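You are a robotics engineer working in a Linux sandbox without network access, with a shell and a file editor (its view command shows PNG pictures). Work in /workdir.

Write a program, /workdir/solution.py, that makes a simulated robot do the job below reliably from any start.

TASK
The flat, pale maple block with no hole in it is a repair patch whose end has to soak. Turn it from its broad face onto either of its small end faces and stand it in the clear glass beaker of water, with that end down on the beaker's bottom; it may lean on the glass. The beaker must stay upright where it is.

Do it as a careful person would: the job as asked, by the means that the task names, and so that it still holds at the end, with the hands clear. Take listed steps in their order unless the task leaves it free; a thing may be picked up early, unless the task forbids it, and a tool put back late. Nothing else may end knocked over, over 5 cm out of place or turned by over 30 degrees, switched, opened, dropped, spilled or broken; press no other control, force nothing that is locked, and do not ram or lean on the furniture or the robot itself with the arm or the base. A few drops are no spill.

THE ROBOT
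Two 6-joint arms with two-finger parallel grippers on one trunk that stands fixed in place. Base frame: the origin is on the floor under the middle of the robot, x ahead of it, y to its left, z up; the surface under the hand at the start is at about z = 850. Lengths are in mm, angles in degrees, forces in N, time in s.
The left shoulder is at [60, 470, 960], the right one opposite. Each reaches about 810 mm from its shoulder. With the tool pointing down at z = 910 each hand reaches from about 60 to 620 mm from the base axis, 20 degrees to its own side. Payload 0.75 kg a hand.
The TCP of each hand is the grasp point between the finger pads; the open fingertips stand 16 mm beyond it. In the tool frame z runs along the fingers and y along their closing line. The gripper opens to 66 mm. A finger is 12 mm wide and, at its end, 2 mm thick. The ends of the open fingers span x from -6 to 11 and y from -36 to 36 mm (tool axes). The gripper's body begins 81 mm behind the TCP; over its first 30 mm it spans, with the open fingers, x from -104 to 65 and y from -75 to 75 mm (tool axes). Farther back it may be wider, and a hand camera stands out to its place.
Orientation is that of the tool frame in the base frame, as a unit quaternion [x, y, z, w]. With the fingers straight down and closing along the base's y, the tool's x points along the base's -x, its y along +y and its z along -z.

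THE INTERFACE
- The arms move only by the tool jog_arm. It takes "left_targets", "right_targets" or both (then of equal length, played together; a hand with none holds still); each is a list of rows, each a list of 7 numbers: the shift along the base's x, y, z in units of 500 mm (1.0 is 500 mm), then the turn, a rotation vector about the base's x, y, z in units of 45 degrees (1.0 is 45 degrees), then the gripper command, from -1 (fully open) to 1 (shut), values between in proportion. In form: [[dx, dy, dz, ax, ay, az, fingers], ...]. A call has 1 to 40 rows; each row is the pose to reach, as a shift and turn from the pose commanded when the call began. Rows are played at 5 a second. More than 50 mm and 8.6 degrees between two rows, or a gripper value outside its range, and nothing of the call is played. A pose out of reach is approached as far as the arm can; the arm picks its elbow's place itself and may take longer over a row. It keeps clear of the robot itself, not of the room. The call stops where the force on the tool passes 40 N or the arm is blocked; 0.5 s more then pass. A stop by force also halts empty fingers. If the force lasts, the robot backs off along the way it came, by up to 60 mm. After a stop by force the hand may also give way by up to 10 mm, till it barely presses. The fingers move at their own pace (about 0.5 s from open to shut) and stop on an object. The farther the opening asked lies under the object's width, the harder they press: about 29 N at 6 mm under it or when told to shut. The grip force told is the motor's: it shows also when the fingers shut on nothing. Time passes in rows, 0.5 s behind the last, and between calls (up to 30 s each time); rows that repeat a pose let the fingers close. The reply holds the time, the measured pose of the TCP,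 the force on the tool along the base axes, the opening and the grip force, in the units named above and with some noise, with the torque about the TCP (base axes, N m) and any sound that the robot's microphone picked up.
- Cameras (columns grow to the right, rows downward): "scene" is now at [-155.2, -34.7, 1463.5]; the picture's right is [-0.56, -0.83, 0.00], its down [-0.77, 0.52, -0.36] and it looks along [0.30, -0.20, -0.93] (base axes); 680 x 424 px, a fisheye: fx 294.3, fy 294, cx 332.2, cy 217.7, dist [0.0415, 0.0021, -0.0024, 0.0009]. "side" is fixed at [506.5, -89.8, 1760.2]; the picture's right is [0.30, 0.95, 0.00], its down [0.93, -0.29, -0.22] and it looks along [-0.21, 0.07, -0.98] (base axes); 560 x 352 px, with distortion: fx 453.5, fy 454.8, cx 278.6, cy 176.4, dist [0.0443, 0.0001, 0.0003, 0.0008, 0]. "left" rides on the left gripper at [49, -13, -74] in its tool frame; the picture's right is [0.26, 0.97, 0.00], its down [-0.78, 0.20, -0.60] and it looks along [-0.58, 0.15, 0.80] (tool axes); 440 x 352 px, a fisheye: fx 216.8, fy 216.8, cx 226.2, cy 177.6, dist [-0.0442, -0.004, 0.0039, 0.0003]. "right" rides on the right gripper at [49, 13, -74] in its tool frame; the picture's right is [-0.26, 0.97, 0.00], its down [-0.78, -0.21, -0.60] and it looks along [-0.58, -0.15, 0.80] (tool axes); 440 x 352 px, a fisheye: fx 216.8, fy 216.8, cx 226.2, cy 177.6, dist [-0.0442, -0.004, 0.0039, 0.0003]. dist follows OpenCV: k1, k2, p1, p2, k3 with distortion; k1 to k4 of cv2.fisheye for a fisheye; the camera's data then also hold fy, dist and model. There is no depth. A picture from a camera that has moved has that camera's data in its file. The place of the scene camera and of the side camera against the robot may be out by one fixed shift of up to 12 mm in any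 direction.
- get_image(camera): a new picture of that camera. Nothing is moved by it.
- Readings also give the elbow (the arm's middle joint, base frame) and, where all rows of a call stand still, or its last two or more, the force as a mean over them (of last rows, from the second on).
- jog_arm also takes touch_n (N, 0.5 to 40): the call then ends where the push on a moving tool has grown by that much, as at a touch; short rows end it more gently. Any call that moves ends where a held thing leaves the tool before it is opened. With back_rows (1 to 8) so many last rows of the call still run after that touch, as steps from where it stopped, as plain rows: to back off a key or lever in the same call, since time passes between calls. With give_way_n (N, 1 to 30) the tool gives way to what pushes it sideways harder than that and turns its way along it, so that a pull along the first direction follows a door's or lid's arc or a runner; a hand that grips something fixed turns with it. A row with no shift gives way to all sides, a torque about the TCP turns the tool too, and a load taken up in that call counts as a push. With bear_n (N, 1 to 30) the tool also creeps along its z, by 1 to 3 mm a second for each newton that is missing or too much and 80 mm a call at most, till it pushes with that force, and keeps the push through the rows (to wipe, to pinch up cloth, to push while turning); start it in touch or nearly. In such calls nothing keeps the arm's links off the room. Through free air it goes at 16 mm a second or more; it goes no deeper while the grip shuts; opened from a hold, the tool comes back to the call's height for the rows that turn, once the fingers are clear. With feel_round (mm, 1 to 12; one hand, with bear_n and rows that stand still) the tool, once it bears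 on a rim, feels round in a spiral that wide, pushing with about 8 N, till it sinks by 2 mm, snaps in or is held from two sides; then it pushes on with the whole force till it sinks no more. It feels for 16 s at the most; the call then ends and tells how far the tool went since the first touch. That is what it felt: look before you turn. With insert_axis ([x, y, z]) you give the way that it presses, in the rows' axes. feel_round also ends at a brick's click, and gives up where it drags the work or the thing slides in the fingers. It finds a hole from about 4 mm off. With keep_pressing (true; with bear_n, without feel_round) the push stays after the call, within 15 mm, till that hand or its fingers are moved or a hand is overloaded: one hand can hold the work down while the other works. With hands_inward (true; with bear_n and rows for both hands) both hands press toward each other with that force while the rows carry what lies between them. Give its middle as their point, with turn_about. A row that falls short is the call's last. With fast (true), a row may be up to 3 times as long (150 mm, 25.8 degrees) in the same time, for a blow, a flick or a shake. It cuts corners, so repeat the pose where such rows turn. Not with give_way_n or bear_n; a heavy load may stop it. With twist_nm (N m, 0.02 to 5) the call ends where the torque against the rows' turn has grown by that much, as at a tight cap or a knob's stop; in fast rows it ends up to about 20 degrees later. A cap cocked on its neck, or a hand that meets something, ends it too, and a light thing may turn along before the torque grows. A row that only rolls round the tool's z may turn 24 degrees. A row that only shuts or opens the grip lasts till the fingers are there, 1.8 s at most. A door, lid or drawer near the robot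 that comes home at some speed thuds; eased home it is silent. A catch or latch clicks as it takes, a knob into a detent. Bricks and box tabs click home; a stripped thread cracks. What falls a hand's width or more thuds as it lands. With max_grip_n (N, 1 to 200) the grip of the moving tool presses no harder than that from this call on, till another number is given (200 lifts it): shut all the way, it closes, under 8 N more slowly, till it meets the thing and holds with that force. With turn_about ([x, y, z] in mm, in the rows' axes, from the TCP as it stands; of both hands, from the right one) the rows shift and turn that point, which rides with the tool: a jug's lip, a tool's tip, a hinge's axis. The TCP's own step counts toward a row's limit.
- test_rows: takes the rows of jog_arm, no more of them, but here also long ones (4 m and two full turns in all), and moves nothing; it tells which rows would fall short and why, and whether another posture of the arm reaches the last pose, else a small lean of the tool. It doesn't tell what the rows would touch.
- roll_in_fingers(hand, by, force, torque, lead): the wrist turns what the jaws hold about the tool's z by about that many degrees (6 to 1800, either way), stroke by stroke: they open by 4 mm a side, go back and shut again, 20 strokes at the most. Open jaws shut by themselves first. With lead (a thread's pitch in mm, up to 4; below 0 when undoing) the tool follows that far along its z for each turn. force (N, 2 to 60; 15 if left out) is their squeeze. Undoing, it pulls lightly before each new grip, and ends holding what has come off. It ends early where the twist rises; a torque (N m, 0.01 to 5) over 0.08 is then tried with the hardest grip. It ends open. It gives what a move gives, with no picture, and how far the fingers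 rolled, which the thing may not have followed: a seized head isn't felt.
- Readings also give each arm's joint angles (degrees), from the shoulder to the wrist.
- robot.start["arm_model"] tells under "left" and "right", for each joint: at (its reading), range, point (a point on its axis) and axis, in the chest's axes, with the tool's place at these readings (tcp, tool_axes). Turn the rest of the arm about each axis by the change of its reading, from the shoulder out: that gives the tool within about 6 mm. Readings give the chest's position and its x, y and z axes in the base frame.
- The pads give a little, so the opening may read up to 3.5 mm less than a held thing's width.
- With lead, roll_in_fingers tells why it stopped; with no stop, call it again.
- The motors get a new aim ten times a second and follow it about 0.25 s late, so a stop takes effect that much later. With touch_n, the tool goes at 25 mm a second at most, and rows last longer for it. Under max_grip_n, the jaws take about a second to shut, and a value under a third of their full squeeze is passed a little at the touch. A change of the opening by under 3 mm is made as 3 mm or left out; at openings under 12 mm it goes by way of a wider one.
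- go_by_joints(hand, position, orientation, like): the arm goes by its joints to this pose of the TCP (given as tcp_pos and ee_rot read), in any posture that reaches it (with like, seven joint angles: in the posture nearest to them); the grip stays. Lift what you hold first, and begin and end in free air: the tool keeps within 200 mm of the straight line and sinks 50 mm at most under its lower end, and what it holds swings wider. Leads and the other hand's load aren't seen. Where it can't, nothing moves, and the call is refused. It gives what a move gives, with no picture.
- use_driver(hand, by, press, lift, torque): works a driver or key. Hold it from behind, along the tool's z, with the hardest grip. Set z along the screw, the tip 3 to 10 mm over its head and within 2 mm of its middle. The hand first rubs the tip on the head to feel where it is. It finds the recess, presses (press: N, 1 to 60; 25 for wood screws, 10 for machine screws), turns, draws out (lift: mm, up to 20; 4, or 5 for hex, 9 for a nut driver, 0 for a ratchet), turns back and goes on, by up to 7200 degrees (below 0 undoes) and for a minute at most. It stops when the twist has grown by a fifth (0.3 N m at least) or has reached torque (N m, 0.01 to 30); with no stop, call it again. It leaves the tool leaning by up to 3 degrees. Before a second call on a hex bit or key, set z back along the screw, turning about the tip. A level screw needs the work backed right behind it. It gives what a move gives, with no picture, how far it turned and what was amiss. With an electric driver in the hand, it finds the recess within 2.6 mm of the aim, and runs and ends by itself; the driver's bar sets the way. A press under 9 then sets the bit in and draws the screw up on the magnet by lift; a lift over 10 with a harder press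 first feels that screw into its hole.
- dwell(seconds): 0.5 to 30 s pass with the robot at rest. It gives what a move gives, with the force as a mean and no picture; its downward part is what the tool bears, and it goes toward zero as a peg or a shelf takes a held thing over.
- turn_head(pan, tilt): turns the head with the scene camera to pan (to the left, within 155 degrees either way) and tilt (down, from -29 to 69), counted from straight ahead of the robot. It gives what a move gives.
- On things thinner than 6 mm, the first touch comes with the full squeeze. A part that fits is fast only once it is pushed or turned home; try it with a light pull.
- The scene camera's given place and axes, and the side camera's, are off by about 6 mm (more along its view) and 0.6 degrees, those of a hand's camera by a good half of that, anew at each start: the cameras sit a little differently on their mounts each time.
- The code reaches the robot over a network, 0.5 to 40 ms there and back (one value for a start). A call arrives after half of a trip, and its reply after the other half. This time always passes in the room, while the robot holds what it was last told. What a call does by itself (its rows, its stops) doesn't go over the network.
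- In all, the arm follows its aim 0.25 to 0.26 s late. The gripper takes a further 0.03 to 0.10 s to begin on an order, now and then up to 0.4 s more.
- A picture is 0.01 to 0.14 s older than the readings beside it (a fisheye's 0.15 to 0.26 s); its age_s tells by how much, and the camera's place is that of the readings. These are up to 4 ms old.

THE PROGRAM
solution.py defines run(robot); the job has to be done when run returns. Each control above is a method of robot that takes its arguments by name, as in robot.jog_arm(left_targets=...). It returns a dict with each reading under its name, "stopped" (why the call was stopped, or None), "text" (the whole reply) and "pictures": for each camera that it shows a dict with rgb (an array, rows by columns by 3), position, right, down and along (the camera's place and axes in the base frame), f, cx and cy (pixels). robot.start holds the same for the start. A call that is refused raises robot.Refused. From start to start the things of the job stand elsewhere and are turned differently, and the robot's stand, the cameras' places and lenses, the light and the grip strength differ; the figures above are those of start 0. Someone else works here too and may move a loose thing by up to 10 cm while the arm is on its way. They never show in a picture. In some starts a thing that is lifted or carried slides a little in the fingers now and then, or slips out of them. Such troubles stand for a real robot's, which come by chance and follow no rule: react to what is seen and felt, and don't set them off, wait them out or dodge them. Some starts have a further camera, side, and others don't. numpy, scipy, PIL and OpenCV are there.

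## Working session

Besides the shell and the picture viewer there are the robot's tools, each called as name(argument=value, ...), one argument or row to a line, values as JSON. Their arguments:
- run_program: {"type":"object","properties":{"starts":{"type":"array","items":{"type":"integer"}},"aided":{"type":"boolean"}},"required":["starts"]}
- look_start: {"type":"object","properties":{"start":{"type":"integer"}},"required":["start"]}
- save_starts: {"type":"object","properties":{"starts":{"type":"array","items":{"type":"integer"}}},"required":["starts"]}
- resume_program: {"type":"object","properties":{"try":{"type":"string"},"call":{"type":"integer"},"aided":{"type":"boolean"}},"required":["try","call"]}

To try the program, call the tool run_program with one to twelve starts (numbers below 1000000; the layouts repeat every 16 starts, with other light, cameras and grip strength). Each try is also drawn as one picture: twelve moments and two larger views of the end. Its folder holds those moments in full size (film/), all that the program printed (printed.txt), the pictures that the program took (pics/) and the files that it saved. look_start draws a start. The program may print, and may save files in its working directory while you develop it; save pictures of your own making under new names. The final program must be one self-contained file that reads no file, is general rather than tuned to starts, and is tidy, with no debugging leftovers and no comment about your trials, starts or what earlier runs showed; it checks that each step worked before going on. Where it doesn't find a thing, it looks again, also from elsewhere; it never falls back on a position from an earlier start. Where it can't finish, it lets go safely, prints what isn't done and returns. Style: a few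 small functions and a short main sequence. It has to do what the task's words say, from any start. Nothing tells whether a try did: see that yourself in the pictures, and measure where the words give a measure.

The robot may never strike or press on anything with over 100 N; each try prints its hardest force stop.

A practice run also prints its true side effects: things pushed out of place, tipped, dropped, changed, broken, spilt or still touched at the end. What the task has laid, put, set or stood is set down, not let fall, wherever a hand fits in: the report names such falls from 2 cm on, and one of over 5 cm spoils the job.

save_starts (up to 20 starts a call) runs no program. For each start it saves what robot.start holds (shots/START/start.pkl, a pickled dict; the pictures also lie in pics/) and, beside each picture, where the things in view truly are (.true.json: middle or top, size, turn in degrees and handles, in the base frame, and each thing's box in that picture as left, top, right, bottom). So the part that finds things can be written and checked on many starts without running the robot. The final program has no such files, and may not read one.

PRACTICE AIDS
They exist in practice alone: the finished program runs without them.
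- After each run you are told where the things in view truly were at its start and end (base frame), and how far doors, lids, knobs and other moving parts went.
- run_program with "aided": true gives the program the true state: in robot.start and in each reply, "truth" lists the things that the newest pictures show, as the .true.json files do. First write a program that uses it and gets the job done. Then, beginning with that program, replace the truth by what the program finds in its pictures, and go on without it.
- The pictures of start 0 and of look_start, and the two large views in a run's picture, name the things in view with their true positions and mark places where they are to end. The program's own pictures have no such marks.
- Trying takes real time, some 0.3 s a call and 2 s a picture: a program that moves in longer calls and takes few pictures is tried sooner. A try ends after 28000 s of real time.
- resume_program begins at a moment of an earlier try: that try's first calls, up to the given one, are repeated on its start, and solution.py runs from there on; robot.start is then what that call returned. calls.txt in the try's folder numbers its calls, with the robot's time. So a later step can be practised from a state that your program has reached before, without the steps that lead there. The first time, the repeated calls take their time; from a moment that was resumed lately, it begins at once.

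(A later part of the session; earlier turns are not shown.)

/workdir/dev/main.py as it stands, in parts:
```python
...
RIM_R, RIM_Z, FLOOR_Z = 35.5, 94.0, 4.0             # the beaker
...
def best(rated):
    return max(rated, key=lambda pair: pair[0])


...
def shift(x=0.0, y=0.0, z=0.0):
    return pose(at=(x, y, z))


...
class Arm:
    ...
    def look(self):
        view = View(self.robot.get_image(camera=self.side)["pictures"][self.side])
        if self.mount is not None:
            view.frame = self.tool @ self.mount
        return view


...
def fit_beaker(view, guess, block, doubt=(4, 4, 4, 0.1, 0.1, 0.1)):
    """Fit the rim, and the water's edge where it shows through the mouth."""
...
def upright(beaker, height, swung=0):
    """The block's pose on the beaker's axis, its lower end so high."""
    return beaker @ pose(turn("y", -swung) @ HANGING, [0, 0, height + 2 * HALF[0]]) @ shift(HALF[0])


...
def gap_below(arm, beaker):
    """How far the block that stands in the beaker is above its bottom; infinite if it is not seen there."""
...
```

```bash
cd /workdir/dev; cat -n main.py | sed -n 400,800p
```

```text
   400	    for side in (1, -1):
   401	        front, back = np.array([[x, side * (width / 2 + 0.5), 17.3] for x in (8.1, -1.9)])
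   402	        inner, outer = np.array([[-0.35, 0.09 * side, -1], [0.21, 0.42 * side, -1]])
   403	        corner = front + [0, 1.6 * side, 0]
   404	        edges += [strokes(front - [2, 0, 0], back + [2, 0, 0], 2, [0, 0, 1]),
   405	                  strokes(back + 2 * inner, back + 26 * inner, 4, [-1, 0, 0]),
   406	                  strokes(corner + 2 * outer, corner + 20 * outer, 4, [1, 0, 0])]
   407	    return np.concatenate(edges)
   408	
   409	
   410	END_SIDES = np.concatenate([strokes(HALF * [-1, y, -0.8], HALF * [-1, y, 0.8], 2, [0, y, 0]) for y in (-1, 1)])
   411	FACE_EDGES = block_edges([(-1, 1), (1, 1)], 3, 107, 6)
   412	HELD_EDGES = block_edges([(-1, 1), (-1, -1), (1, 1)], 18, 107, 6)
   413	LYING_EDGES = np.r_[HELD_EDGES, block_edges([], 2, 18, 2), END_SIDES]
   414	END_EDGES = np.r_[block_edges([(-1, 1), (-1, -1)], 2, 18, 2), END_SIDES]
   415	RIM_EDGES, WATER_EDGES = ring(RIM_R, RIM_Z, 48), ring(WATER_R, WATER_Z, 24)
   416	
   417	
   418	def rising(channel, across, gap=2):
   419	    profile = sample(channel, across).mean(1)
   420	    return np.roll(profile, -gap, 1) - np.roll(profile, gap, 1)
   421	
   422	
   423	def darker_inside(view, across):
   424	    return np.tanh(rising(view.rgb, across)[..., 1] / 50)
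   425	
   426	
   427	def black_inside(view, across):
   428	    return rising(view.rgb, across)[..., 0] / 200
   429	
   430	
   431	def greyer_inside(view, across):
   432	    return np.tanh(rising(view.warm, across) / 0.1)
   433	
   434	
   435	def paler_inside(view, across):
   436	    wood = sample(view.wood, across).mean(1)
   437	    edge = 0.25 * rising(view.pale, across, 6) - rising(view.pale, across)
   438	    return np.tanh(edge / 0.03) * np.roll(wood, 4, 1) * (1 + np.roll(wood, -4, 1)) / 2 + edge
   439	
   440	
   441	def any_edge(view, across):
   442	    return np.tanh(np.hypot(norm(rising(view.rgb, across), axis=-1) / 45, rising(view.pale, across) / 0.04))
   443	
   444	
   445	def snap(view, frame, model, cue, reach):
   446	    """For each stroke: the nearest good edge within reach (pixels), its normal and its strength."""
   447	    pixels, outside = np.moveaxis(view.pixels(place(frame, model)), 1, 0)
   448	    normal = np.gradient(pixels, axis=1)[..., ::-1] * [1, -1]
   449	    normal *= np.sign(np.sum(normal * (outside - pixels), (1, 2), keepdims=True))
   450	    normal /= norm(normal, axis=-1, keepdims=True) + 1e-9
   451	    offsets = np.arange(-reach - 5, reach + 5.01, 0.5)
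   452	    rating = cue(view, pixels[:, :, None] + normal[:, :, None] * offsets[:, None])
   453	    offsets, before, here, after = offsets[10:-10], rating[:, 9:-11], rating[:, 10:-10], rating[:, 11:-9]
   454	    peaks = np.where((here >= before) & (here > after), np.clip(here, 0, None), 0)
   455	    chosen = np.arange(len(model)), np.argmax(peaks * np.exp(-0.5 * (offsets / reach) ** 2), 1)
   456	    between = np.clip(0.25 * (before - after)[chosen] / ((before - 2 * here + after)[chosen] - 1e-9), -0.25, 0.25)
   457	    return pixels + normal * (offsets[chosen[1]] + between)[:, None, None], normal, np.minimum(peaks[chosen], 1)
   458	
   459	
   460	def fit(view, guess, doubt, parts, start=(0, 0, 0, 0, 0, 0), reaches=(8, 5, 3, 2)):
   461	    """Quality (0 to 1) and pose of the fit of (model, cue) parts; doubt is the guess's, in mm and degrees."""
   462	    def misses(step):
   463	        return np.sum((view.pixels(place(guess @ nudge(step), points)) - edges) * normal, -1).mean(1)
   464	
   465	    def residuals(step, scale):
   466	        miss = misses(step) / scale
   467	        return np.r_[weight * np.sign(miss) * scale * np.sqrt(np.log1p(miss ** 2)) / 0.3, step / doubt]
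   468	
   469	    points, found = np.concatenate([model[:, 0] for model, _ in parts]), np.array(start, float)
   470	    for reach in reaches:
   471	        snapped = [snap(view, guess @ nudge(found), model, cue, reach) for model, cue in parts]
   472	        edges, normal, weight = map(np.concatenate, zip(*snapped))
   473	        found = least_squares(residuals, found, x_scale=doubt, max_nfev=12, args=[max(reach / 4, 0.5)]).x
   474	    return float(np.mean(weight * np.exp(-misses(found) ** 2))), guess @ nudge(found)
   475	
   476	
   477	def fit_widely(view, guess, doubt, parts, starts):
   478	    return best(fit(view, guess, doubt, parts, start, (12, 6, 3, 2)) for start in starts)
   479	
   480	
   481	def fit_fingers(view, tool, width):
   482	    starts = [(x, y, 0, 0, 0, 0) for x in (-3, 3) for y in (-4, 4)]
   483	    return fit_widely(view, tool, [3, 3, 3, 0.25, 0.25, 0.25], [(finger_edges(width), black_inside)], starts)
   484	
   485	
   486	def fit_lying(view, guess, doubt):
   487	    """Fit the block on the bench, with and without the help of its paleness, which glare wipes out."""
   488	    rough = fit(view, guess, doubt, [(FACE_EDGES, paler_inside)], reaches=(14, 8, 4, 2))[1]
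   489	    parts = [(LYING_EDGES, any_edge)]
   490	    return best([fit(view, rough, doubt, parts, reaches=(3, 2)), fit(view, guess, doubt, parts)])
   491	
   492	
   493	def fit_held(view, guess):
   494	    """Fit the block in the fingers, where it may have slid and tipped a little."""
   495	    slides = [(x, 0, z - 0.8 * tip, 0, tip, 0) for x in (-4, 4) for z in (-3, 3) for tip in (-8, 0, 8)]
   496	    return fit_widely(view, guess, [6, 1.5, 6, 1, 8, 1], [(HELD_EDGES, any_edge)], [np.zeros(6)] + slides)
   497	
   498	
   499	def fit_standing(view, guess):
   500	    """Fit the upper end of the block as it stands in the beaker."""
   501	    starts = [(x, 0, z, 0, 0, 0) for x in (-4, 0, 4) for z in (-4, 0, 4)]
   502	    return fit_widely(view, guess, [6, 2, 4, 2, 2, 2], [(END_EDGES, any_edge)], starts)
   503	
   504	
   505	def behind_block(view, block, points):
   506	    eye = place(inv(block), view.frame[:3, 3])
   507	    rays = place(inv(block), points) - eye
   508	    near, far = np.sort([(-HALF - 1.5 - eye) / rays, (HALF + 1.5 - eye) / rays], 0)
   509	    return near.max(-1) < np.minimum(far.min(-1), 1)
   510	
   511	
   512	def fit_beaker(view, guess, block, doubt=(4, 4, 4, 0.1, 0.1, 0.1)):
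   513	    """Fit the rim, and the water's edge where it shows through the mouth."""
   514	    eye, shore = place(inv(guess), view.frame[:3, 3]), WATER_EDGES[:, 0, 1]
   515	    at_rim = shore + (eye - shore) * (RIM_Z - WATER_Z) / (eye[2] - WATER_Z)
   516	    parts = (RIM_EDGES, darker_inside), (WATER_EDGES[norm(at_rim[:, :2], axis=1) < RIM_R - 4.5], greyer_inside)
   517	    parts = [(model[~behind_block(view, block, place(guess, model[:, 0, 1]))], cue) for model, cue in parts]
   518	    parts = [(model, cue) for model, cue in parts if len(model)]
   519	    return fit(view, guess, doubt, parts) if parts else (0.0, guess)
   520	
   521	
   522	# ---------------------------------------------------------------- finding and taking the block
   523	
   524	def overviews(arm):
   525	    """Pictures of the workplace: by the head's camera, again with the arm aside, then by the hand's."""
   526	    for pan, tilt in (0, 50), (-20, 60), (20, 60):
   527	        arm.robot.turn_head(pan=pan, tilt=tilt)
   528	        yield View(arm.robot.get_image(camera="scene")["pictures"]["scene"])
   529	        arm.park()
   530	    arm.park(aside=100)
   531	    yield arm.look()
   532	
   533	
   534	def survey(arm, name, search, sure, enough):
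   535	    """Rough pose of a thing, from as many pictures as it takes to be sure."""
   536	    found = []
   537	    for view in overviews(arm):
   538	        found.append(search(view, WORKPLACE, WORKPLACE_SPAN))
   539	        if found[-1][0] > sure:
   540	            break
   541	    score, frame = best(found)
   542	    require(score > enough, f"the {name} is not in sight")
   543	    return frame
   544	
   545	
   546	def choose_end(arm, block, beaker):
   547	    """The block's pose counted from the end that the arm takes with most room."""
   548	    def rate(end):
   549	        hull = place(inv(beaker) @ end @ GRASP, GRIPPER)
   550	        room = np.maximum(norm(hull[:, :2], axis=1) - RIM_R, hull[:, 2] - RIM_Z).min()
   551	        swivel = norm(change(arm.tool, end @ GRASP)[3:])
   552	        return min(arm.ease(end @ GRASP, end @ shift(z=60) @ GRASP), room, 25) + (180 - swivel) / 30, end
   553	
   554	    merit, end = best([rate(block), rate(block @ pose(turn("z", 180)))])
   555	    require(merit > 0, "neither end of the block can be reached")
   556	    return end
   557	
   558	
   559	def calibrate(arm):
   560	    """Find how the hand's camera sits, from the open fingers in its picture."""
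   561	    view = arm.look()
   562	    quality, tool = fit_fingers(view, arm.tool, arm.width)
   563	    require(quality > 0.2, "the fingers are not seen")
   564	    arm.mount = inv(tool) @ view.frame
   565	
   566	
   567	def hover(arm, block, beaker):
   568	    """Come over the block and find it with the hand's camera."""
   569	    for _ in range(3):
   570	        expected = choose_end(arm, block, beaker)
   571	        arm.swing(arm.within_reach(expected @ shift(x=-25, z=130) @ GRASP))
   572	        calibrate(arm)
   573	        view = arm.look()
   574	        guess = search_block(view, expected[:3, 3], 140)[1]
   575	        guess = guess @ pose(turn("z", 180 * (guess[:3, 0] @ expected[:3, 0] < 0)))
   576	        quality, block = fit_lying(view, guess, [10, 10, 15, 3, 3, 4])
   577	        require(quality > 0.64, "the block is not where it was seen")
   578	        off, block = change(expected, block), arm.level(block)
   579	        if norm(off[:2]) < 45 and abs(off[5]) < 25:
   580	            return block
   581	    raise Trouble("the block does not lie still")
   582	
   583	
   584	def descend(arm, block):
   585	    """Lower the open fingers round the block's end, looking at every step."""
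   586	    heights = [60, 30, 14, 0]
   587	    for _ in range(12):
   588	        goal = shift(z=heights[0]) @ GRASP
   589	        arm.line(block @ goal)
   590	        quality, block = fit_lying(arm.look(), block, [4, 4, 4, 1, 1, 1.5])
   591	        require(quality > 0.5, "the block has moved")
   592	        off = change(goal, inv(block) @ arm.tool)[:3]
   593	        if heights[0] == 0 and off[2] > 5:      # a finger has landed on the block
   594	            heights.insert(0, 14)
   595	        elif heights[0] > 14 or np.all(np.abs(off) < ([4, 1.8, 4] if heights[0] else [2.5, 3, 1.5])):
   596	            heights.pop(0)
   597	        if not heights:
   598	            return
   599	    raise Trouble("the fingers do not come round the block")
   600	
   601	
   602	def grip(arm):
   603	    arm.fingers(SHUT)
   604	    require(arm.holding, "the fingers missed the block")
   605	    arm.held, arm.source = inv(GRASP), arm.tool
   606	
   607	
   608	def check_hold(arm, view):
   609	    """Measure anew how the block sits in the fingers."""
   610	    require(arm.holding, "the block slipped out")
   611	    quality, block = fit_held(view, arm.block)
   612	    require(quality > 0.5, "the block has shifted in the fingers")
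   613	    arm.held = inv(arm.tool) @ block
   614	
   615	
   616	# ---------------------------------------------------------------- standing it in the beaker
   617	
   618	def upright(beaker, height, swung=0):
   619	    """The block's pose on the beaker's axis, its lower end so high."""
   620	    return beaker @ pose(turn("y", -swung) @ HANGING, [0, 0, height + 2 * HALF[0]]) @ shift(HALF[0])
   621	
   622	
   623	def hanging(arm, beaker, height):
   624	    return upright(beaker, height) @ inv(arm.held)
   625	
   626	
   627	def peeking(arm, beaker):
   628	    """The tool pose that holds the block above the beaker, its end swung out of the camera's way."""
   629	    return upright(beaker, RIM_Z + 45, swung=16) @ inv(arm.held)
   630	
   631	
   632	def lower_end(block, beaker):
   633	    """Where the block's lower end is: ahead of the beaker's axis, aside of it, and how high."""
   634	    return place(inv(beaker) @ block, [HALF[0], 0, 0])
   635	
   636	
   637	def face_arm(arm, beaker):
   638	    """The beaker's frame turned to the heading from which the arm serves it with most ease."""
   639	    def rate(frame):
   640	        poses = peeking(arm, frame), hanging(arm, frame, RIM_Z + 25), hanging(arm, frame, 0)
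   641	        return min(arm.ease(*poses), 30) + (180 - norm(change(arm.tool, poses[1])[3:])) / 30, frame
   642	
   643	    straight = azimuth(beaker[:3, 3] - arm.shoulder) - azimuth(beaker[:3, 0])
   644	    merit, frame = best(rate(beaker @ pose(turn("z", straight + angle))) for angle in range(-50, 51, 5))
   645	    require(merit > 0, "the beaker is out of reach")
   646	    return frame
   647	
   648	
   649	def carry(arm, beaker):
   650	    """Turn the block upright and bring it over the beaker; gives the beaker's pose as seen from there."""
   651	    arm.rise(170)
   652	    for _ in range(3):
   653	        beaker = face_arm(arm, beaker)
   654	        arm.swing(peeking(arm, beaker))
   655	        view = arm.look()
   656	        check_hold(arm, view)
   657	        guess = search_beaker(view, beaker[:3, 3], 140)[1] @ pose(beaker[:3, :3])
   658	        quality, found = fit_beaker(view, guess, arm.block, [10, 10, 15, 3, 3, 0.1])
   659	        require(quality > 0.4, "the beaker is not where it was seen")
   660	        moved, beaker = norm((found - beaker)[:2, 3]), arm.level(found)
   661	        if moved < 50:
   662	            return beaker
   663	    raise Trouble("the beaker does not stand still")
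   664	
   665	
   666	def watch(arm, beaker):
   667	    """Measure the hold and the beaker anew."""
   668	    view = arm.look()
   669	    check_hold(arm, view)
   670	    quality, beaker = fit_beaker(view, beaker, arm.block)
   671	    require(quality > 0.3, "the beaker has moved")
   672	    return beaker
   673	
   674	
   675	def trim(arm, beaker):
   676	    """One small move: up off the rim, over to the middle of the mouth, or, once it is there, down into it."""
   677	    ahead, aside, height = lower_end(arm.block, beaker)
   678	    overhang = np.hypot(abs(ahead) + HALF[2], abs(aside) + HALF[1]) - norm(HALF[1:])
   679	    goal = RIM_Z + 16 if height < RIM_Z + 2 else height if overhang > 0.8 else RIM_Z - 13
   680	    arm.inch(lambda tool: (lower_end(tool @ arm.held, beaker) - [0, 0, goal]) * [0.35, 1, 0.2])
   681	
   682	
   683	def enter(arm, beaker):
   684	    """Line the block's end up with the mouth and put it in; come anew from above where trimming does not help."""
   685	    for step in range(48):
   686	        if step % 12 == 0 or abs(lower_end(arm.block, beaker)[0]) > 4.5:
   687	            arm.line(hanging(arm, beaker, RIM_Z + 25))
   688	            beaker = watch(arm, beaker)
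   689	            arm.line(hanging(arm, beaker, RIM_Z + 9))
   690	        else:
   691	            trim(arm, beaker)
   692	        beaker = watch(arm, beaker)
   693	        if lower_end(arm.block, beaker)[2] < RIM_Z - 4:
   694	            return beaker
   695	    raise Trouble("the block does not go into the beaker")
   696	
   697	
   698	def gap_below(arm, beaker):
   699	    """How far the block that stands in the beaker is above its bottom; infinite if it is not seen there."""
   700	    view = arm.look()
   701	    beaker_seen, beaker = fit_beaker(view, beaker, upright(beaker, FLOOR_Z))
   702	    block_seen, block = fit_standing(view, upright(beaker, FLOOR_Z + 2))
   703	    top = place(inv(beaker) @ block, [-HALF[0], 0, 0])[2]
   704	    return top - 2 * HALF[0] - FLOOR_Z if beaker_seen > 0.25 and block_seen > 0.55 else np.inf
   705	
   706	
   707	def seat(arm, beaker):
   708	    """Let the block down and press it onto the beaker's bottom, where it fits snugly."""
   709	    for height in 55, 25, FLOOR_Z + 1:
   710	        arm.line(hanging(arm, beaker, height))
   711	        quality, seen = fit_beaker(arm.look(), beaker, arm.block)
   712	        beaker = seen if quality > 0.3 else beaker
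   713	    for force in 15, 22:
   714	        arm.press(force)
   715	        if gap_below(arm, beaker) < 2:
   716	            break
   717	    return beaker
   718	
   719	
   720	def let_go(arm, beaker):
   721	    arm.fingers(OPEN)
   722	    arm.line(arm.within_reach(shift(z=45) @ arm.tool))
   723	    require(gap_below(arm, beaker) < 4, "the block is not seen on the beaker's bottom")
   724	
   725	
   726	# ---------------------------------------------------------------- the job
   727	
   728	def put_in(arm):
   729	    """One attempt at the whole job, from wherever the things now are."""
   730	    beaker = survey(arm, "beaker", search_beaker, sure=0.5, enough=0.3)
   731	    block = survey(arm, "block", search_block, sure=0.7, enough=0.55)
   732	    descend(arm, hover(arm, block, beaker))
   733	    grip(arm)
   734	    beaker = carry(arm, beaker)
   735	    try:
   736	        beaker = seat(arm, enter(arm, beaker))
   737	    except Trouble:
   738	        if arm.holding:     # if not, the block may have slipped down into the beaker
   739	            raise
   740	    let_go(arm, beaker)
   741	
   742	
   743	def withdraw(arm):
   744	    """Take the hand aside, after laying a block that is still in it back where it was taken."""
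   745	    if arm.holding:
   746	        arm.rise(230)
   747	        arm.swing(arm.within_reach(shift(z=150) @ arm.source))
   748	        arm.line(shift(z=20) @ arm.source)
   749	        arm.line(arm.source)
   750	    arm.fingers(OPEN)
   751	    arm.park()
   752	
   753	
   754	def works(step, *arguments):
   755	    try:
   756	        step(*arguments)
   757	        return True
   758	    except Trouble as trouble:
   759	        print(f"Trouble: {trouble}.")
   760	        return False
   761	
   762	
   763	def run(robot):
   764	    arm = Arm(robot, "right")
   765	    works(Arm(robot, "left").park)
   766	    for _ in range(ATTEMPTS):
   767	        done = works(put_in, arm)
   768	        clear = works(withdraw, arm) or works(withdraw, arm)
   769	        if done or not clear:
   770	            break
   771	    print("The block stands in the beaker." if done else "Not done: the block is not seen standing in the beaker.")
```

```bash
cd /workdir/dev; cat devlog.py; echo ------; cat hook1.py; echo -----; cat build.sh
```

```text
# ---- development logging
import pickle, traceback, sys as _sys
np.set_printoptions(precision=1, suppress=True, linewidth=170)
LOG=[]; NOTES=[]
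def fmt(a):
    if isinstance(a,np.ndarray) and a.shape==(4,4): return str(np.r_[a[:3,3],Rotation.from_matrix(a[:3,:3]).as_euler('xyz',degrees=True)])
    if isinstance(a,(float,np.floating)): return f'{a:.2f}'
    return str(a)
def note(*a):
    NOTES.append(' '.join(fmt(x) for x in a)); LOG.append(('note',[str(x) if isinstance(x,Exception) else x for x in a]))
ARM=[]
def _wrap(name,after):
    f=globals()[name]
    def g(*a,**k):
        r=f(*a,**k)
        if ARM: after(_sys._getframe(1),ARM[0],r,*a)
        return r
    globals()[name]=g
def _lying(fr,arm,r,*a):
    if fr.f_code.co_name=='hover': note('hover',0,r[0],r[1])
    else: note('pick',fr.f_locals['heights'][0],r[0],change(fr.f_locals['goal'],inv(r[1])@arm.tool))
def _beaker(fr,arm,r,*a):
    n=fr.f_code.co_name;q,K=r;b=inv(K)@arm.block
    if n=='carry': note('peek',0,q,K)
    else: note({'watch':'insert','seat':'lower','gap_below':'rim'}.get(n,n),q,place(b,[55,0,0]),b[:2,0]*57.3,K[:2,2]*57.3,place(K,[0,0,94]),arm.reply[arm.side+'_force'])
_wrap('search_block',lambda fr,arm,r,*a:note('search_block',r[0],r[1][:2,3]))
_wrap('search_beaker',lambda fr,arm,r,*a:note('search_beaker',r[0],r[1][:2,3]))
_wrap('fit_fingers',lambda fr,arm,r,*a:note('fingers',r[0],change(np.eye(4),inv(arm.tool)@r[1])))
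_wrap('fit_lying',_lying);_wrap('fit_beaker',_beaker)
_wrap('fit_held',lambda fr,arm,r,*a:note('held',r[0],change(np.eye(4),GRASP@inv(arm.tool)@r[1])))
_wrap('fit_standing',lambda fr,arm,r,*a:note('standing',r[0]))
_wrap('gap_below',lambda fr,arm,r,*a:note('gap',r))
_wrap('trim',lambda fr,arm,r,*a:note('step'))
_look=Arm.look
def look(self):
    v=_look(self); LOG.append(('look',v.picture,v.frame,self.tool,self.width)); NOTES.append(f'  [look {sum(l[0]=="look" for l in LOG)-1} t={self.reply["clock"]} w={self.width}]'); return v
Arm.look=look
_jog=Arm.jog
def jog(self,*a,**k):
    if self.side=='right': ARM[:]=[self]
    _jog(self,*a,**k); LOG.append(('jog',self.side,{k:v for k,v in self.reply.items() if k!='pictures'}))
    if self.reply['stopped']: NOTES.append('STOP '+self.reply['text'])
Arm.jog=jog
_init=Arm.__init__
def init(self,robot,side):
    _init(self,robot,side)
    if side=='right' and hasattr(robot,'jog_arm'): ARM[:]=[self]
Arm.__init__=init
_tinit=Trouble.__init__
def tinit(self,*a):
    Exception.__init__(self,*a)
    if ARM: note('trouble',str(a[0]),ARM[0].reply['clock'],ARM[0].tool[:3,3])
Trouble.__init__=tinit
_run=run
def run(robot):
    try: _run(robot)
    except Exception: NOTES.append(traceback.format_exc()); print(NOTES[-1][-500:])
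    finally:
        pickle.dump(LOG,open('log.pkl','wb')); open('notes.txt','w').write('\n'.join(NOTES)+'\n')
------

# ---- temporary hooks: wrong beaker place, forced failures after entering
_survey=survey;_enter=enter;CNT=[0,0]
def survey(arm,name,search,sure):
    f=_survey(arm,name,search,sure)
    if name=='beaker':
        CNT[0]+=1;a=CNT[0]*2.1
        if CNT[0]<4: f=shift(95*np.cos(a),95*np.sin(a))@f
    return f
def enter(arm,beaker):
    b=_enter(arm,beaker);CNT[1]+=1
    if CNT[1]<4: raise Trouble('forced')
    return b
-----
cd /workdir/dev && cat main.py devlog.py > ../solution.py && python3 -m py_compile ../solution.py && echo built
```

```bash
cd /workdir/dev; cp main.py main_v6.py; python3 - <<'E'
s=open('main.py').read()
old='''    view = arm.look()
    beaker_seen, beaker = fit_beaker(view, beaker, upright(beaker, FLOOR_Z))
'''
new='''    view, guesses = arm.look(), [beaker @ shift(x, y) for x in (-6, 0, 6) for y in (-6, 0, 6)]
    beaker_seen, beaker = best(fit_beaker(view, guess, upright(guess, FLOOR_Z)) for guess in guesses)
'''
assert old in s
s=s.replace(old,new)
s=s.replace('gap_below(arm, beaker) < 4,','gap_below(arm, beaker) < 4.7,')
open('main.py','w').write(s)
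d=open('devlog.py').read()
d=d.replace("    if n=='carry':","    if n=='<genexpr>': return\n    if n=='carry':")
open('devlog.py','w').write(d)
E
sh build.sh
```

```text
built
```

run_program(
  starts=[160,161,162,163,164,165,166,167,168,169,170,171],
)

```text
start 160: the program ran to its end; ended at 111 s after 58 calls; force stops 0; side effects: none; picture: runs/027_start160/film.png
truly, at the start (base frame, mm): maple repair patch middle [368.0, -114.0, 856.0], turned -30.0 degrees; lab beaker middle [530.0, -28.0, 897.0], turned 76.0 degrees
truly, at the end (base frame, mm): maple repair patch middle [529.0, -25.0, 909.0], turned 73.0 degrees; lab beaker middle [529.0, -26.0, 897.0], turned 79.0 degrees
Trouble: the block has moved.
The block stands in the beaker.

start 161: the program ran to its end; ended at 103 s after 50 calls; force stops 0; side effects: none; picture: runs/027_start161/film.png
truly, at the start (base frame, mm): maple repair patch middle [395.0, -110.0, 856.0], turned 84.0 degrees; lab beaker middle [376.0, 80.0, 897.0], turned 74.0 degrees
truly, at the end (base frame, mm): maple repair patch middle [375.0, 82.0, 909.0], turned 68.0 degrees; lab beaker middle [375.0, 80.0, 897.0], turned 67.0 degrees
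The block stands in the beaker.

start 162: the program ran to its end; ended at 220 s after 133 calls; force stops 0; side effects: none; picture: runs/027_start162/film.png
truly, at the start (base frame, mm): maple repair patch middle [323.0, -94.0, 856.0], turned 178.0 degrees; lab beaker middle [425.0, 91.0, 897.0], turned 70.0 degrees
truly, at the end (base frame, mm): maple repair patch middle [425.0, 93.0, 909.0], turned -86.0 degrees; lab beaker middle [424.0, 93.0, 897.0], turned 73.0 degrees
Trouble: the block has moved.
Trouble: stopped in row 7 (right hand): the held thing left the tool; the commanded pose is now the measured one.
The block stands in the beaker.

start 163: the program ran to its end; ended at 86 s after 46 calls; force stops 0; side effects: none; picture: runs/027_start163/film.png
truly, at the start (base frame, mm): maple repair patch middle [414.0, -118.0, 856.0], turned -42.0 degrees; lab beaker middle [446.0, 165.0, 897.0], turned -77.0 degrees
truly, at the end (base frame, mm): maple repair patch middle [446.0, 162.0, 909.0], turned 80.0 degrees; lab beaker middle [446.0, 164.0, 897.0], turned -77.0 degrees
The block stands in the beaker.

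start 164: the program ran to its end; ended at 87 s after 48 calls; force stops 0; side effects: none; picture: runs/027_start164/film.png
truly, at the start (base frame, mm): maple repair patch middle [433.0, -62.0, 856.0], turned -157.0 degrees; lab beaker middle [308.0, 73.0, 897.0], turned 177.0 degrees
truly, at the end (base frame, mm): maple repair patch middle [304.0, 72.0, 909.0], turned -65.0 degrees; lab beaker middle [306.0, 72.0, 897.0], turned -180.0 degrees
The block stands in the beaker.

start 165: the program ran to its end; ended at 231 s after 140 calls; force stops 0; side effects: none; picture: runs/027_start165/film.png
truly, at the start (base frame, mm): maple repair patch middle [384.0, -139.0, 856.0], turned 120.0 degrees; lab beaker middle [450.0, 106.0, 897.0], turned -141.0 degrees
truly, at the end (base frame, mm): maple repair patch middle [449.0, 112.0, 909.0], turned -155.0 degrees; lab beaker middle [450.0, 113.0, 897.0], turned -140.0 degrees
Trouble: stopped in row 7 (right hand): the held thing left the tool; the commanded pose is now the measured one.
The block stands in the beaker.

start 166: the program ran to its end; ended at 84 s after 69 calls; force stops 0; side effects: none; picture: runs/027_start166/film.png
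truly, at the start (base frame, mm): maple repair patch middle [530.0, -62.0, 856.0], turned 30.0 degrees; lab beaker middle [349.0, -8.0, 897.0], turned 21.0 degrees
truly, at the end (base frame, mm): maple repair patch middle [470.0, 5.0, 856.0], turned 33.0 degrees; lab beaker middle [349.0, -8.0, 897.0], turned 21.0 degrees
Trouble: the block has moved.
Trouble: neither end of the block can be reached.
Trouble: neither end of the block can be reached.
Trouble: neither end of the block can be reached.
Trouble: neither end of the block can be reached.
Trouble: neither end of the block can be reached.
Trouble: neither end of the block can be reached.
Trouble: neither end of the block can be reached.
Trouble: neither end of the block can be reached.
Trouble: neither end of the block can be reached.
Not done: the block is not seen standing in the beaker.

start 167: the program ran to its end; ended at 116 s after 64 calls; force stops 0; side effects: none; picture: runs/027_start167/film.png
truly, at the start (base frame, mm): maple repair patch middle [511.0, -171.0, 856.0], turned -135.0 degrees; lab beaker middle [328.0, 22.0, 897.0], turned 136.0 degrees
truly, at the end (base frame, mm): maple repair patch middle [326.0, 20.0, 909.0], turned -71.0 degrees; lab beaker middle [327.0, 19.0, 897.0], turned 133.0 degrees
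Trouble: stopped in row 12 (right hand): the held thing left the tool; the commanded pose is now the measured one.
The block stands in the beaker.

start 168: the program ran to its end; ended at 107 s after 56 calls; force stops 0; side effects: none; picture: runs/027_start168/film.png
truly, at the start (base frame, mm): maple repair patch middle [386.0, -119.0, 856.0], turned 28.0 degrees; lab beaker middle [423.0, 125.0, 897.0], turned -125.0 degrees
truly, at the end (base frame, mm): maple repair patch middle [422.0, 124.0, 909.0], turned 80.0 degrees; lab beaker middle [424.0, 127.0, 897.0], turned -123.0 degrees
Trouble: the block has moved.
The block stands in the beaker.

start 169: the program ran to its end; ended at 103 s after 54 calls; force stops 0; side effects: none; picture: runs/027_start169/film.png
truly, at the start (base frame, mm): maple repair patch middle [438.0, -141.0, 856.0], turned -103.0 degrees; lab beaker middle [431.0, 44.0, 897.0], turned 137.0 degrees
truly, at the end (base frame, mm): maple repair patch middle [431.0, 45.0, 909.0], turned -165.0 degrees; lab beaker middle [431.0, 44.0, 897.0], turned 138.0 degrees
The block stands in the beaker.

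start 170: the program ran to its end; ended at 141 s after 78 calls; force stops 0; side effects: none; picture: runs/027_start170/film.png
truly, at the start (base frame, mm): maple repair patch middle [380.0, -109.0, 856.0], turned -100.0 degrees; lab beaker middle [420.0, 15.0, 897.0], turned -143.0 degrees
truly, at the end (base frame, mm): maple repair patch middle [419.0, 12.0, 909.0], turned -41.0 degrees; lab beaker middle [420.0, 13.0, 897.0], turned -142.0 degrees
Trouble: the block has moved.
The block stands in the beaker.

start 171: the program ran to its end; ended at 85 s after 44 calls; force stops 0; side effects: none; picture: runs/027_start171/film.png
truly, at the start (base frame, mm): maple repair patch middle [291.0, -203.0, 856.0], turned -55.0 degrees; lab beaker middle [391.0, 49.0, 897.0], turned 92.0 degrees
truly, at the end (base frame, mm): maple repair patch middle [391.0, 51.0, 909.0], turned 101.0 degrees; lab beaker middle [391.0, 50.0, 897.0], turned 92.0 degrees
The block stands in the beaker.
```

View /workdir/runs/027_start166/film.png

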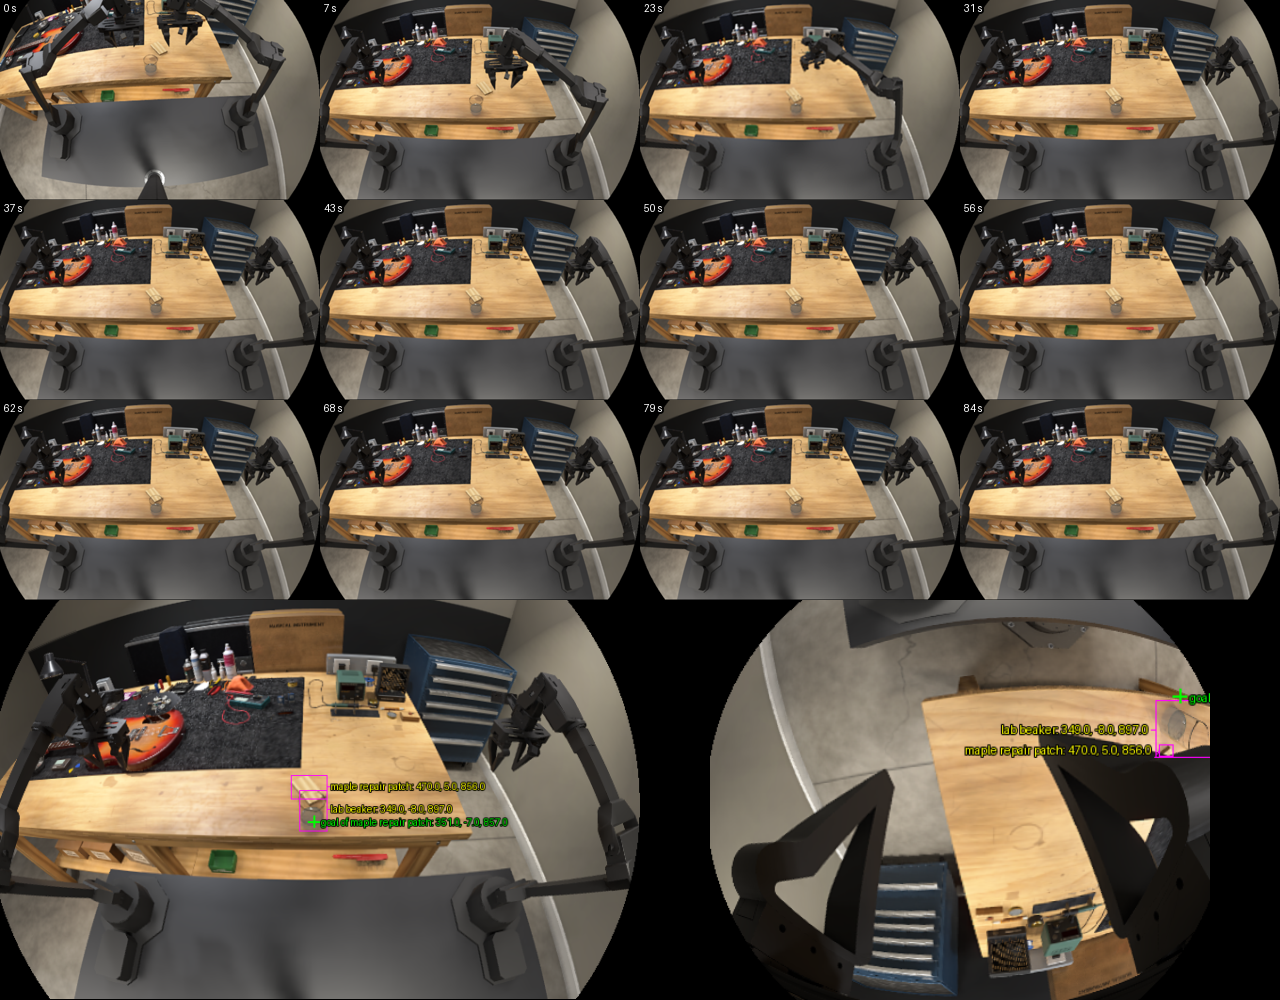

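```bash
cd /workdir; head -50 runs/027_start166/notes.txt; cat dev/feas.py; grep -n "trouble" runs/027_start16[25]/notes.txt; grep -c insert runs/027_*/notes.txt; grep gap runs/027_*/notes.txt
```

```text
search_beaker 0.86 [354.   4.]
search_block 0.89 [538.3 -47.5]
  [look 0 t=13.2 w=66.0]
fingers 0.50 [ 1.9 -1.7  0.5  0.1 -0.  -0.2]
  [look 1 t=13.2 w=66.0]
search_block 0.96 [535.6 -63.4]
hover 0 0.90 [533.7 -60.9 855.2   1.6  -1.9  23.1]
  [look 2 t=16.1 w=66.0]
pick 60 0.82 [-3.9 -2.1  0.8 -0.9 -0.4 -0.6]
  [look 3 t=18.3 w=66.0]
pick 30 0.12 [ 2.3 -0.   5.  -0.2 -0.5 -0.4]
trouble the block has moved 18.30 [485.9 -83.7 899.6]
search_beaker 0.86 [354.   4.]
search_block 0.86 [475.   22.1]
trouble neither end of the block can be reached 30.10 [ 280.2 -431.7 1151. ]
search_beaker 0.86 [354.   4.]
search_block 0.86 [480.7  16.2]
trouble neither end of the block can be reached 36.00 [ 280.8 -429.4 1150.1]
search_beaker 0.87 [354.   4.]
search_block 0.86 [480.7  16.2]
trouble neither end of the block can be reached 42.00 [ 279.9 -429.3 1149.9]
search_beaker 0.86 [354.   4.]
search_block 0.86 [480.7  16.2]
trouble neither end of the block can be reached 47.90 [ 280.1 -429.6 1150. ]
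search_beaker 0.87 [354.   4.]
search_block 0.85 [481.9  13.9]
trouble neither end of the block can be reached 53.80 [ 279.9 -429.3 1149.9]
search_beaker 0.86 [354.   4.]
search_block 0.86 [481.7  14.5]
trouble neither end of the block can be reached 59.80 [ 280.4 -430.9 1150.1]
search_beaker 0.85 [354.   4.]
search_block 0.85 [481.9  13.9]
trouble neither end of the block can be reached 65.80 [ 280.3 -429.9 1150.2]
search_beaker 0.86 [354.   4.]
search_block 0.85 [481.7  14.5]
trouble neither end of the block can be reached 71.80 [ 279.6 -429.4 1150. ]
search_beaker 0.85 [354.   4.]
search_block 0.85 [481.9  13.9]
trouble neither end of the block can be reached 77.80 [ 279.8 -429.7 1150. ]
from base import *
import pickle,json,glob
np.set_printoptions(precision=0,suppress=True,linewidth=150)
for s in range(16):
    d=pickle.load(open(f'../shots/{s}/start.pkl','rb'))
    th={t['name'][:3]:t for t in json.load(open(f'../shots/{s}/pics/000_scene.true.json'))['things']}
    if s==0:
        for h in('left','right'):
            q=np.delete(d[h+'_joint angles'],2); print(np.round(fk(h,q),3)[:3,3],d[h+'_tcp_pos'],ik(h,tool_pose(d,h))[0],q)
    b=np.array(th['map']['centre']);yaw=th['map']['yaw'];k=np.array(th['lab']['centre'])
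    a=22
    print('start',s)
    for h in('right','left'):
        txt=''
        for psi in(yaw,yaw+180):
            R=rot('z',psi)@rot('y',180-a); tip=b+rot('z',psi)@[-47,0,-4]
            q=ik(h,pose(R,tip-16*R[:,2]))
            txt+=f' {q[0] if q and margin(q[0])>0 else None}'
        rad=np.degrees(np.arctan2(*(k-sh(h))[[1,0]]))
        for z in(1065,957):
            R=rot('z',rad+10)@rot('y',90+a)@rot('z',180)
            q=ik(h,pose(R,np.array([k[0],k[1],z])-12*R[:,2]))
            txt+=f' | {q[0] if q else None}'
        print('  ',h[0],txt)
runs/027_start162/notes.txt:14:trouble the block has moved 33.20 [266.6 -91.8 926.6]
runs/027_start162/notes.txt:56:trouble stopped in row 7 (right hand): the held thing left the tool; the commanded pose is now the measured one 79.50 [348.  -89.3 966.1]
runs/027_start165/notes.txt:38:trouble stopped in row 7 (right hand): the held thing left the tool; the commanded pose is now the measured one 27.40 [359.6 -91.  959.2]
runs/027_start160/notes.txt:4
runs/027_start161/notes.txt:6
runs/027_start162/notes.txt:19
runs/027_start163/notes.txt:5
runs/027_start164/notes.txt:6
runs/027_start165/notes.txt:40
runs/027_start166/notes.txt:0
runs/027_start167/notes.txt:4
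runs/027_start168/notes.txt:4
runs/027_start169/notes.txt:8
runs/027_start170/notes.txt:13
runs/027_start171/notes.txt:4
runs/027_start160/notes.txt:gap -1.80
runs/027_start160/notes.txt:gap -0.98
runs/027_start161/notes.txt:gap 3.02
runs/027_start161/notes.txt:gap 2.68
runs/027_start161/notes.txt:gap 0.13
runs/027_start162/notes.txt:gap -0.71
runs/027_start162/notes.txt:gap -0.36
runs/027_start163/notes.txt:gap -1.23
runs/027_start163/notes.txt:gap 2.04
runs/027_start164/notes.txt:gap -1.19
runs/027_start164/notes.txt:gap 0.20
runs/027_start165/notes.txt:gap 2.53
runs/027_start165/notes.txt:gap 1.86
runs/027_start165/notes.txt:gap -1.57
runs/027_start167/notes.txt:gap -1.76
runs/027_start167/notes.txt:gap 0.93
runs/027_start168/notes.txt:gap -1.28
runs/027_start168/notes.txt:gap -0.02
runs/027_start169/notes.txt:gap 0.24
runs/027_start169/notes.txt:gap 0.11
runs/027_start170/notes.txt:gap -1.24
runs/027_start170/notes.txt:gap -0.44
runs/027_start171/notes.txt:gap -1.12
runs/027_start171/notes.txt:gap -0.45
```

```bash
cd /workdir; grep -E "insert|trouble|peek|lower|gap" runs/027_start165/notes.txt | cut -c1-150; echo; grep -E "insert|trouble|peek|lower|gap" runs/027_start162/notes.txt | cut -c1-150
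```

```text
trouble stopped in row 7 (right hand): the held thing left the tool; the commanded pose is now the measured one 27.40 [359.6 -91.  959.2]
peek 0 0.68 [445.  103.7 847.2  -1.6   0.7  30.2]
insert 0.64 [  3.7  -0.9 120.1] [1.7 0.3] [-0. -0.] [446.8 111.8 942.5] [4.4, 7.2, -0.6]
insert 0.71 [ -1.9  -1.6 106.5] [-0.1 -0.3] [-0.  -0.1] [446.  111.4 939.4] [-3.2, -11.5, -5.8]
insert 0.72 [ -1.6   1.8 109.2] [0.1 1.3] [-0.  -0.1] [445.9 112.  940.2] [0.4, 0.1, -2.7]
insert 0.70 [ -0.3   1.5 111.6] [0.4 1.3] [-0.  -0.1] [446.3 111.9 941.2] [-3.5, -9.3, -5.7]
insert 0.72 [  1.3   0.8 114.9] [0.5 1.4] [-0.  -0.1] [446.1 111.7 940.7] [-1.9, -6.1, -4.7]
insert 0.69 [  1.8   1.2 118.7] [0.7 1.3] [-0.  -0.2] [446.2 111.5 941.3] [-2.7, -8.8, -4.9]
insert 0.70 [  2.4   1.6 122.9] [0.9 1.1] [-0.1 -0.2] [446.1 111.5 940.9] [1.2, 5.8, -0.9]
insert 0.67 [  4.1   1.2 124.7] [1.4 0.4] [-0.1 -0.2] [446.2 111.7 941.3] [-1.9, -1.9, -4.7]
insert 0.68 [  1.1   2.6 128. ] [ 1.7 -4.1] [-0.1 -0.2] [446.1 111.8 940.7] [-2.1, -5.6, -5.0]
insert 0.65 [  1.6   1.8 130.7] [ 2. -5.] [-0.1 -0.3] [446.2 112.2 941.5] [-1.0, 0.0, -2.5]
insert 0.70 [  2.5   1.1 134.9] [ 2.3 -5.9] [-0.2 -0.3] [446.8 111.7 941.5] [0.4, 1.1, -2.6]
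insert 0.71 [  3.4   1.2 136.4] [ 2.5 -6.1] [-0.2 -0.4] [446.2 111.9 941.4] [1.7, 4.1, -1.1]
insert 0.75 [  5.    1.8 141.1] [ 3.  -6.7] [-0.2 -0.4] [446.4 111.7 941.5] [5.1, 14.1, 2.1]
insert 0.73 [ -0.8  -0.8 120.4] [0.  0.4] [-0.2 -0.4] [445.6 113.3 940.6] [-0.1, 0.7, -2.6]
insert 0.72 [ -0.2   0.3 109.8] [0.3 0.5] [-0.2 -0.4] [446.1 112.3 940. ] [-4.8, -13.3, -3.6]
insert 0.71 [ 1.3  0.3 97.9] [ 0.1 -0.1] [-0.3 -0.4] [446.3 113.  941.1] [-0.5, -2.2, 3.5]
insert 0.59 [ 1.7  0.6 95.3] [0.2 0.8] [-0.3 -0.4] [445.3 116.7 942.5] [0.9, 3.7, 9.6]
insert 0.69 [ 2.   1.5 96.7] [0.1 1.3] [-0.3 -0.3] [445.5 115.8 941.3] [0.1, 1.4, 2.8]
insert 0.71 [ 2.   0.9 97.2] [0.1 0.3] [-0.3 -0.3] [446.  114.9 941.2] [-6.5, -16.2, 3.8]
insert 0.70 [ 2.2  0.7 97.7] [ 0.1 -0.1] [-0.4 -0.3] [446.1 114.5 940.8] [-3.4, -5.2, 6.4]
insert 0.72 [ 2.5  0.6 98. ] [ 0.2 -0.6] [-0.4 -0.2] [446.2 114.1 941. ] [-2.8, -4.4, 6.3]
insert 0.74 [ 3.   0.9 97.7] [ 0.2 -0.8] [-0.4 -0.2] [446.4 114.  941.4] [-1.2, -1.8, 7.9]
insert 0.80 [  4.    0.8 100.8] [ 1.2 -4.6] [-0.4 -0.2] [446.3 112.2 940.2] [-2.2, -4.8, 6.3]
insert 0.69 [  5.    0.9 102.5] [ 3.9 -9.3] [-0.5 -0.2] [446.2 112.9 941.5] [0.3, 0.3, 7.8]
insert 0.73 [ 1.3  1.9 98.2] [-0.7  0.2] [-0.5 -0.3] [446.6 111.9 941. ] [-1.5, -4.1, -0.2]
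insert 0.75 [ 0.6  2.1 97.9] [-0.1  0.6] [-0.5 -0.3] [446.4 112.2 941. ] [1.3, 5.3, 6.5]
insert 0.75 [ 0.8  1.3 99.2] [ 0.1 -0.7] [-0.4 -0.3] [446.7 112.2 940.1] [2.1, 8.0, 6.1]
insert 0.78 [ -0.4  -2.1 110.6] [-0.6 -1. ] [-0.4 -0.3] [447.2 112.3 940.3] [-2.0, -6.6, -0.5]
insert 0.79 [ 0.   1.4 96.7] [-0.7 -0.1] [-0.5 -0.3] [447.1 110.5 939.6] [-7.3, -17.7, -3.4]
insert 0.80 [-0.4 -1.6 95.1] [-0.6 -1.5] [-0.4 -0.3] [446.6 111.8 939.9] [-0.3, 1.5, 3.4]
insert 0.79 [-0.1  0.8 92.9] [-0.6 -0.4] [-0.4 -0.3] [446.1 112.6 940.1] [5.9, 15.2, 2.3]
insert 0.83 [-1.4 -1.3 92.5] [-0.9 -1.9] [-0.4 -0.3] [446.3 111.8 940.5] [-0.9, -4.4, -3.5]
insert 0.79 [-1.1  1.4 92.2] [-0.8 -0.3] [-0.4 -0.3] [446.5 111.9 941.1] [6.8, 15.6, 1.5]
insert 0.76 [ -0.6  -1.8 108.6] [ 0.4 -0.5] [-0.4 -0.4] [447.1 112.7 940.7] [7.9, 18.9, 2.3]
insert 0.76 [ -0.4  -1.  110.3] [0.4 0.1] [-0.4 -0.4] [446.6 112.4 940.3] [-0.5, -4.3, -3.7]
insert 0.73 [ -0.5   0.5 111.4] [0.4 1. ] [-0.4 -0.4] [446.8 112.4 940.2] [0.7, 4.6, -2.2]
insert 0.75 [ 0.4  2.  97.2] [-0.3  1.2] [-0.4 -0.4] [446.9 112.1 941. ] [-3.7, -10.0, -0.9]
insert 0.75 [ 0.2  1.8 98.5] [-0.2  0.8] [-0.4 -0.4] [446.6 112.  939.7] [-1.5, -4.9, 1.8]
insert 0.80 [-0.8 -0.2 98.2] [-0.3 -1.5] [-0.4 -0.4] [446.5 112.1 939.7] [0.5, 1.1, 1.8]
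insert 0.86 [-2.7 -2.3 69.8] [-2.2 -3.8] [-0.5 -0.4] [445.8 112.2 940.3] [0.6, 0.0, -1.3]
lower 0.78 [-0.  -1.5 51.3] [-0.2 -0.2] [-0.5 -0.4] [445.1 112.1 940.6] [4.2, 7.7, -1.1]
lower 0.77 [-1.3 -1.7 26.9] [0.2 0.1] [-0.5 -0.4] [444.2 112.3 939.9] [-1.1, -0.6, -2.5]
lower 0.63 [ 0.  -1.6  8.7] [-0.1  0.4] [-0.5 -0.4] [442.9 113.5 941.2] [-3.2, -9.6, 0.0]
gap 2.53
gap 1.86
gap -1.57

trouble the block has moved 33.20 [266.6 -91.8 926.6]
trouble stopped in row 7 (right hand): the held thing left the tool; the commanded pose is now the measured one 79.50 [348.  -89.3 966.1]
peek 0 0.79 [425.2  95.2 853.5   0.8  -2.   92. ]
insert 0.72 [ -1.6  -0.9 121.2] [ 0.2 -0. ] [-0. -0.] [428.3  89.8 946.7] [11.1, 10.8, 0.7]
insert 0.75 [-2.5  2.4 99.3] [-0.8  0.3] [-0. -0.] [428.8  89.9 946.3] [-7.3, -6.7, -5.2]
insert 0.75 [  0.8  -1.1 104.4] [-0.1 -2.8] [ 0. -0.] [428.3  89.7 945.1] [-7.3, -6.1, -4.0]
insert 0.77 [  1.2  -0.7 105.9] [ 0.  -2.8] [ 0. -0.] [428.1  89.8 944.5] [-3.6, -2.4, -3.7]
insert 0.75 [  1.8  -0.3 106.6] [ 0.2 -2.6] [ 0.1 -0. ] [428.2  89.6 945.3] [-5.5, -3.7, -4.8]
insert 0.70 [ 2.3  1.  95. ] [-0.4 -1. ] [-0. -0.] [426.5  90.5 947.7] [-3.3, -2.3, 1.8]
insert 0.75 [ 2.2  0.4 96.8] [-0.7 -1.9] [ 0. -0.] [428.   89.6 946.2] [5.2, 2.1, -0.9]
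insert 0.76 [ 1.7  1.5 96.8] [-0.8 -1.6] [ 0. -0.] [428.2  89.4 946.2] [-11.5, -11.4, -1.6]
insert 0.77 [ 1.4  1.7 96.8] [-0.7 -1.4] [ 0.1 -0. ] [428.4  89.9 946.3] [-10.3, -7.5, 0.4]
insert 0.75 [ 1.1  1.6 96.6] [-0.6 -1.4] [ 0.1 -0. ] [428.4  90.1 946.4] [-3.4, -2.0, 3.2]
insert 0.74 [ 0.9  1.4 96.8] [-0.7 -1.5] [ 0.1 -0. ] [428.2  89.9 946.1] [-7.9, -5.9, 1.0]
insert 0.74 [ 1.   1.6 96.3] [-0.7 -1.2] [ 0.1 -0. ] [428.3  89.8 946.5] [-7.7, -5.9, 0.1]
insert 0.77 [ 0.9  1.4 96.5] [-0.7 -1.3] [ 0.2 -0. ] [428.4  90.  946.2] [-3.8, -2.2, 2.2]
insert 0.74 [  0.3  -0.6 108. ] [-0.7  0.1] [ 0.2 -0.1] [427.9  89.8 946.5] [11.3, 9.6, 2.3]
insert 0.74 [ -0.1  -1.4 100.6] [0.3 0.4] [ 0.2 -0.1] [427.6  89.  945.9] [-4.9, -2.8, -5.7]
insert 0.78 [-0.4  1.5 98.6] [-0.4  1.1] [ 0.2 -0.1] [428.4  89.4 946.2] [2.5, 2.0, -3.1]
insert 0.73 [ -1.2  -1.2 100.4] [0.1 0.2] [ 0.3 -0.1] [428.2  89.7 946.4] [-1.9, -1.4, -3.7]
insert 0.75 [ 0.6  0.6 99.4] [-0.3  0. ] [ 0.3 -0.1] [428.3  89.8 946.5] [0.9, 0.6, -2.5]
insert 0.79 [-0.1  0.7 84.8] [-1.   0.9] [ 0.3 -0.1] [428.5  90.2 946.6] [-7.2, -5.6, -3.6]
lower 0.72 [-1.4 -0.1 52.6] [-0.1  0.1] [ 0.3 -0.1] [429.   90.7 946.7] [6.8, 6.0, -0.4]
lower 0.74 [-1.7  0.2 24.8] [-0.1 -0. ] [ 0.3 -0.1] [428.   90.1 946.6] [0.1, -1.5, -1.5]
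lower 0.65 [ 0.8 -0.3 11.2] [ 0.5 -0.2] [ 0.3 -0.1] [428.   90.3 945.8] [-7.9, -8.4, -0.4]
gap -0.71
gap -0.36
```

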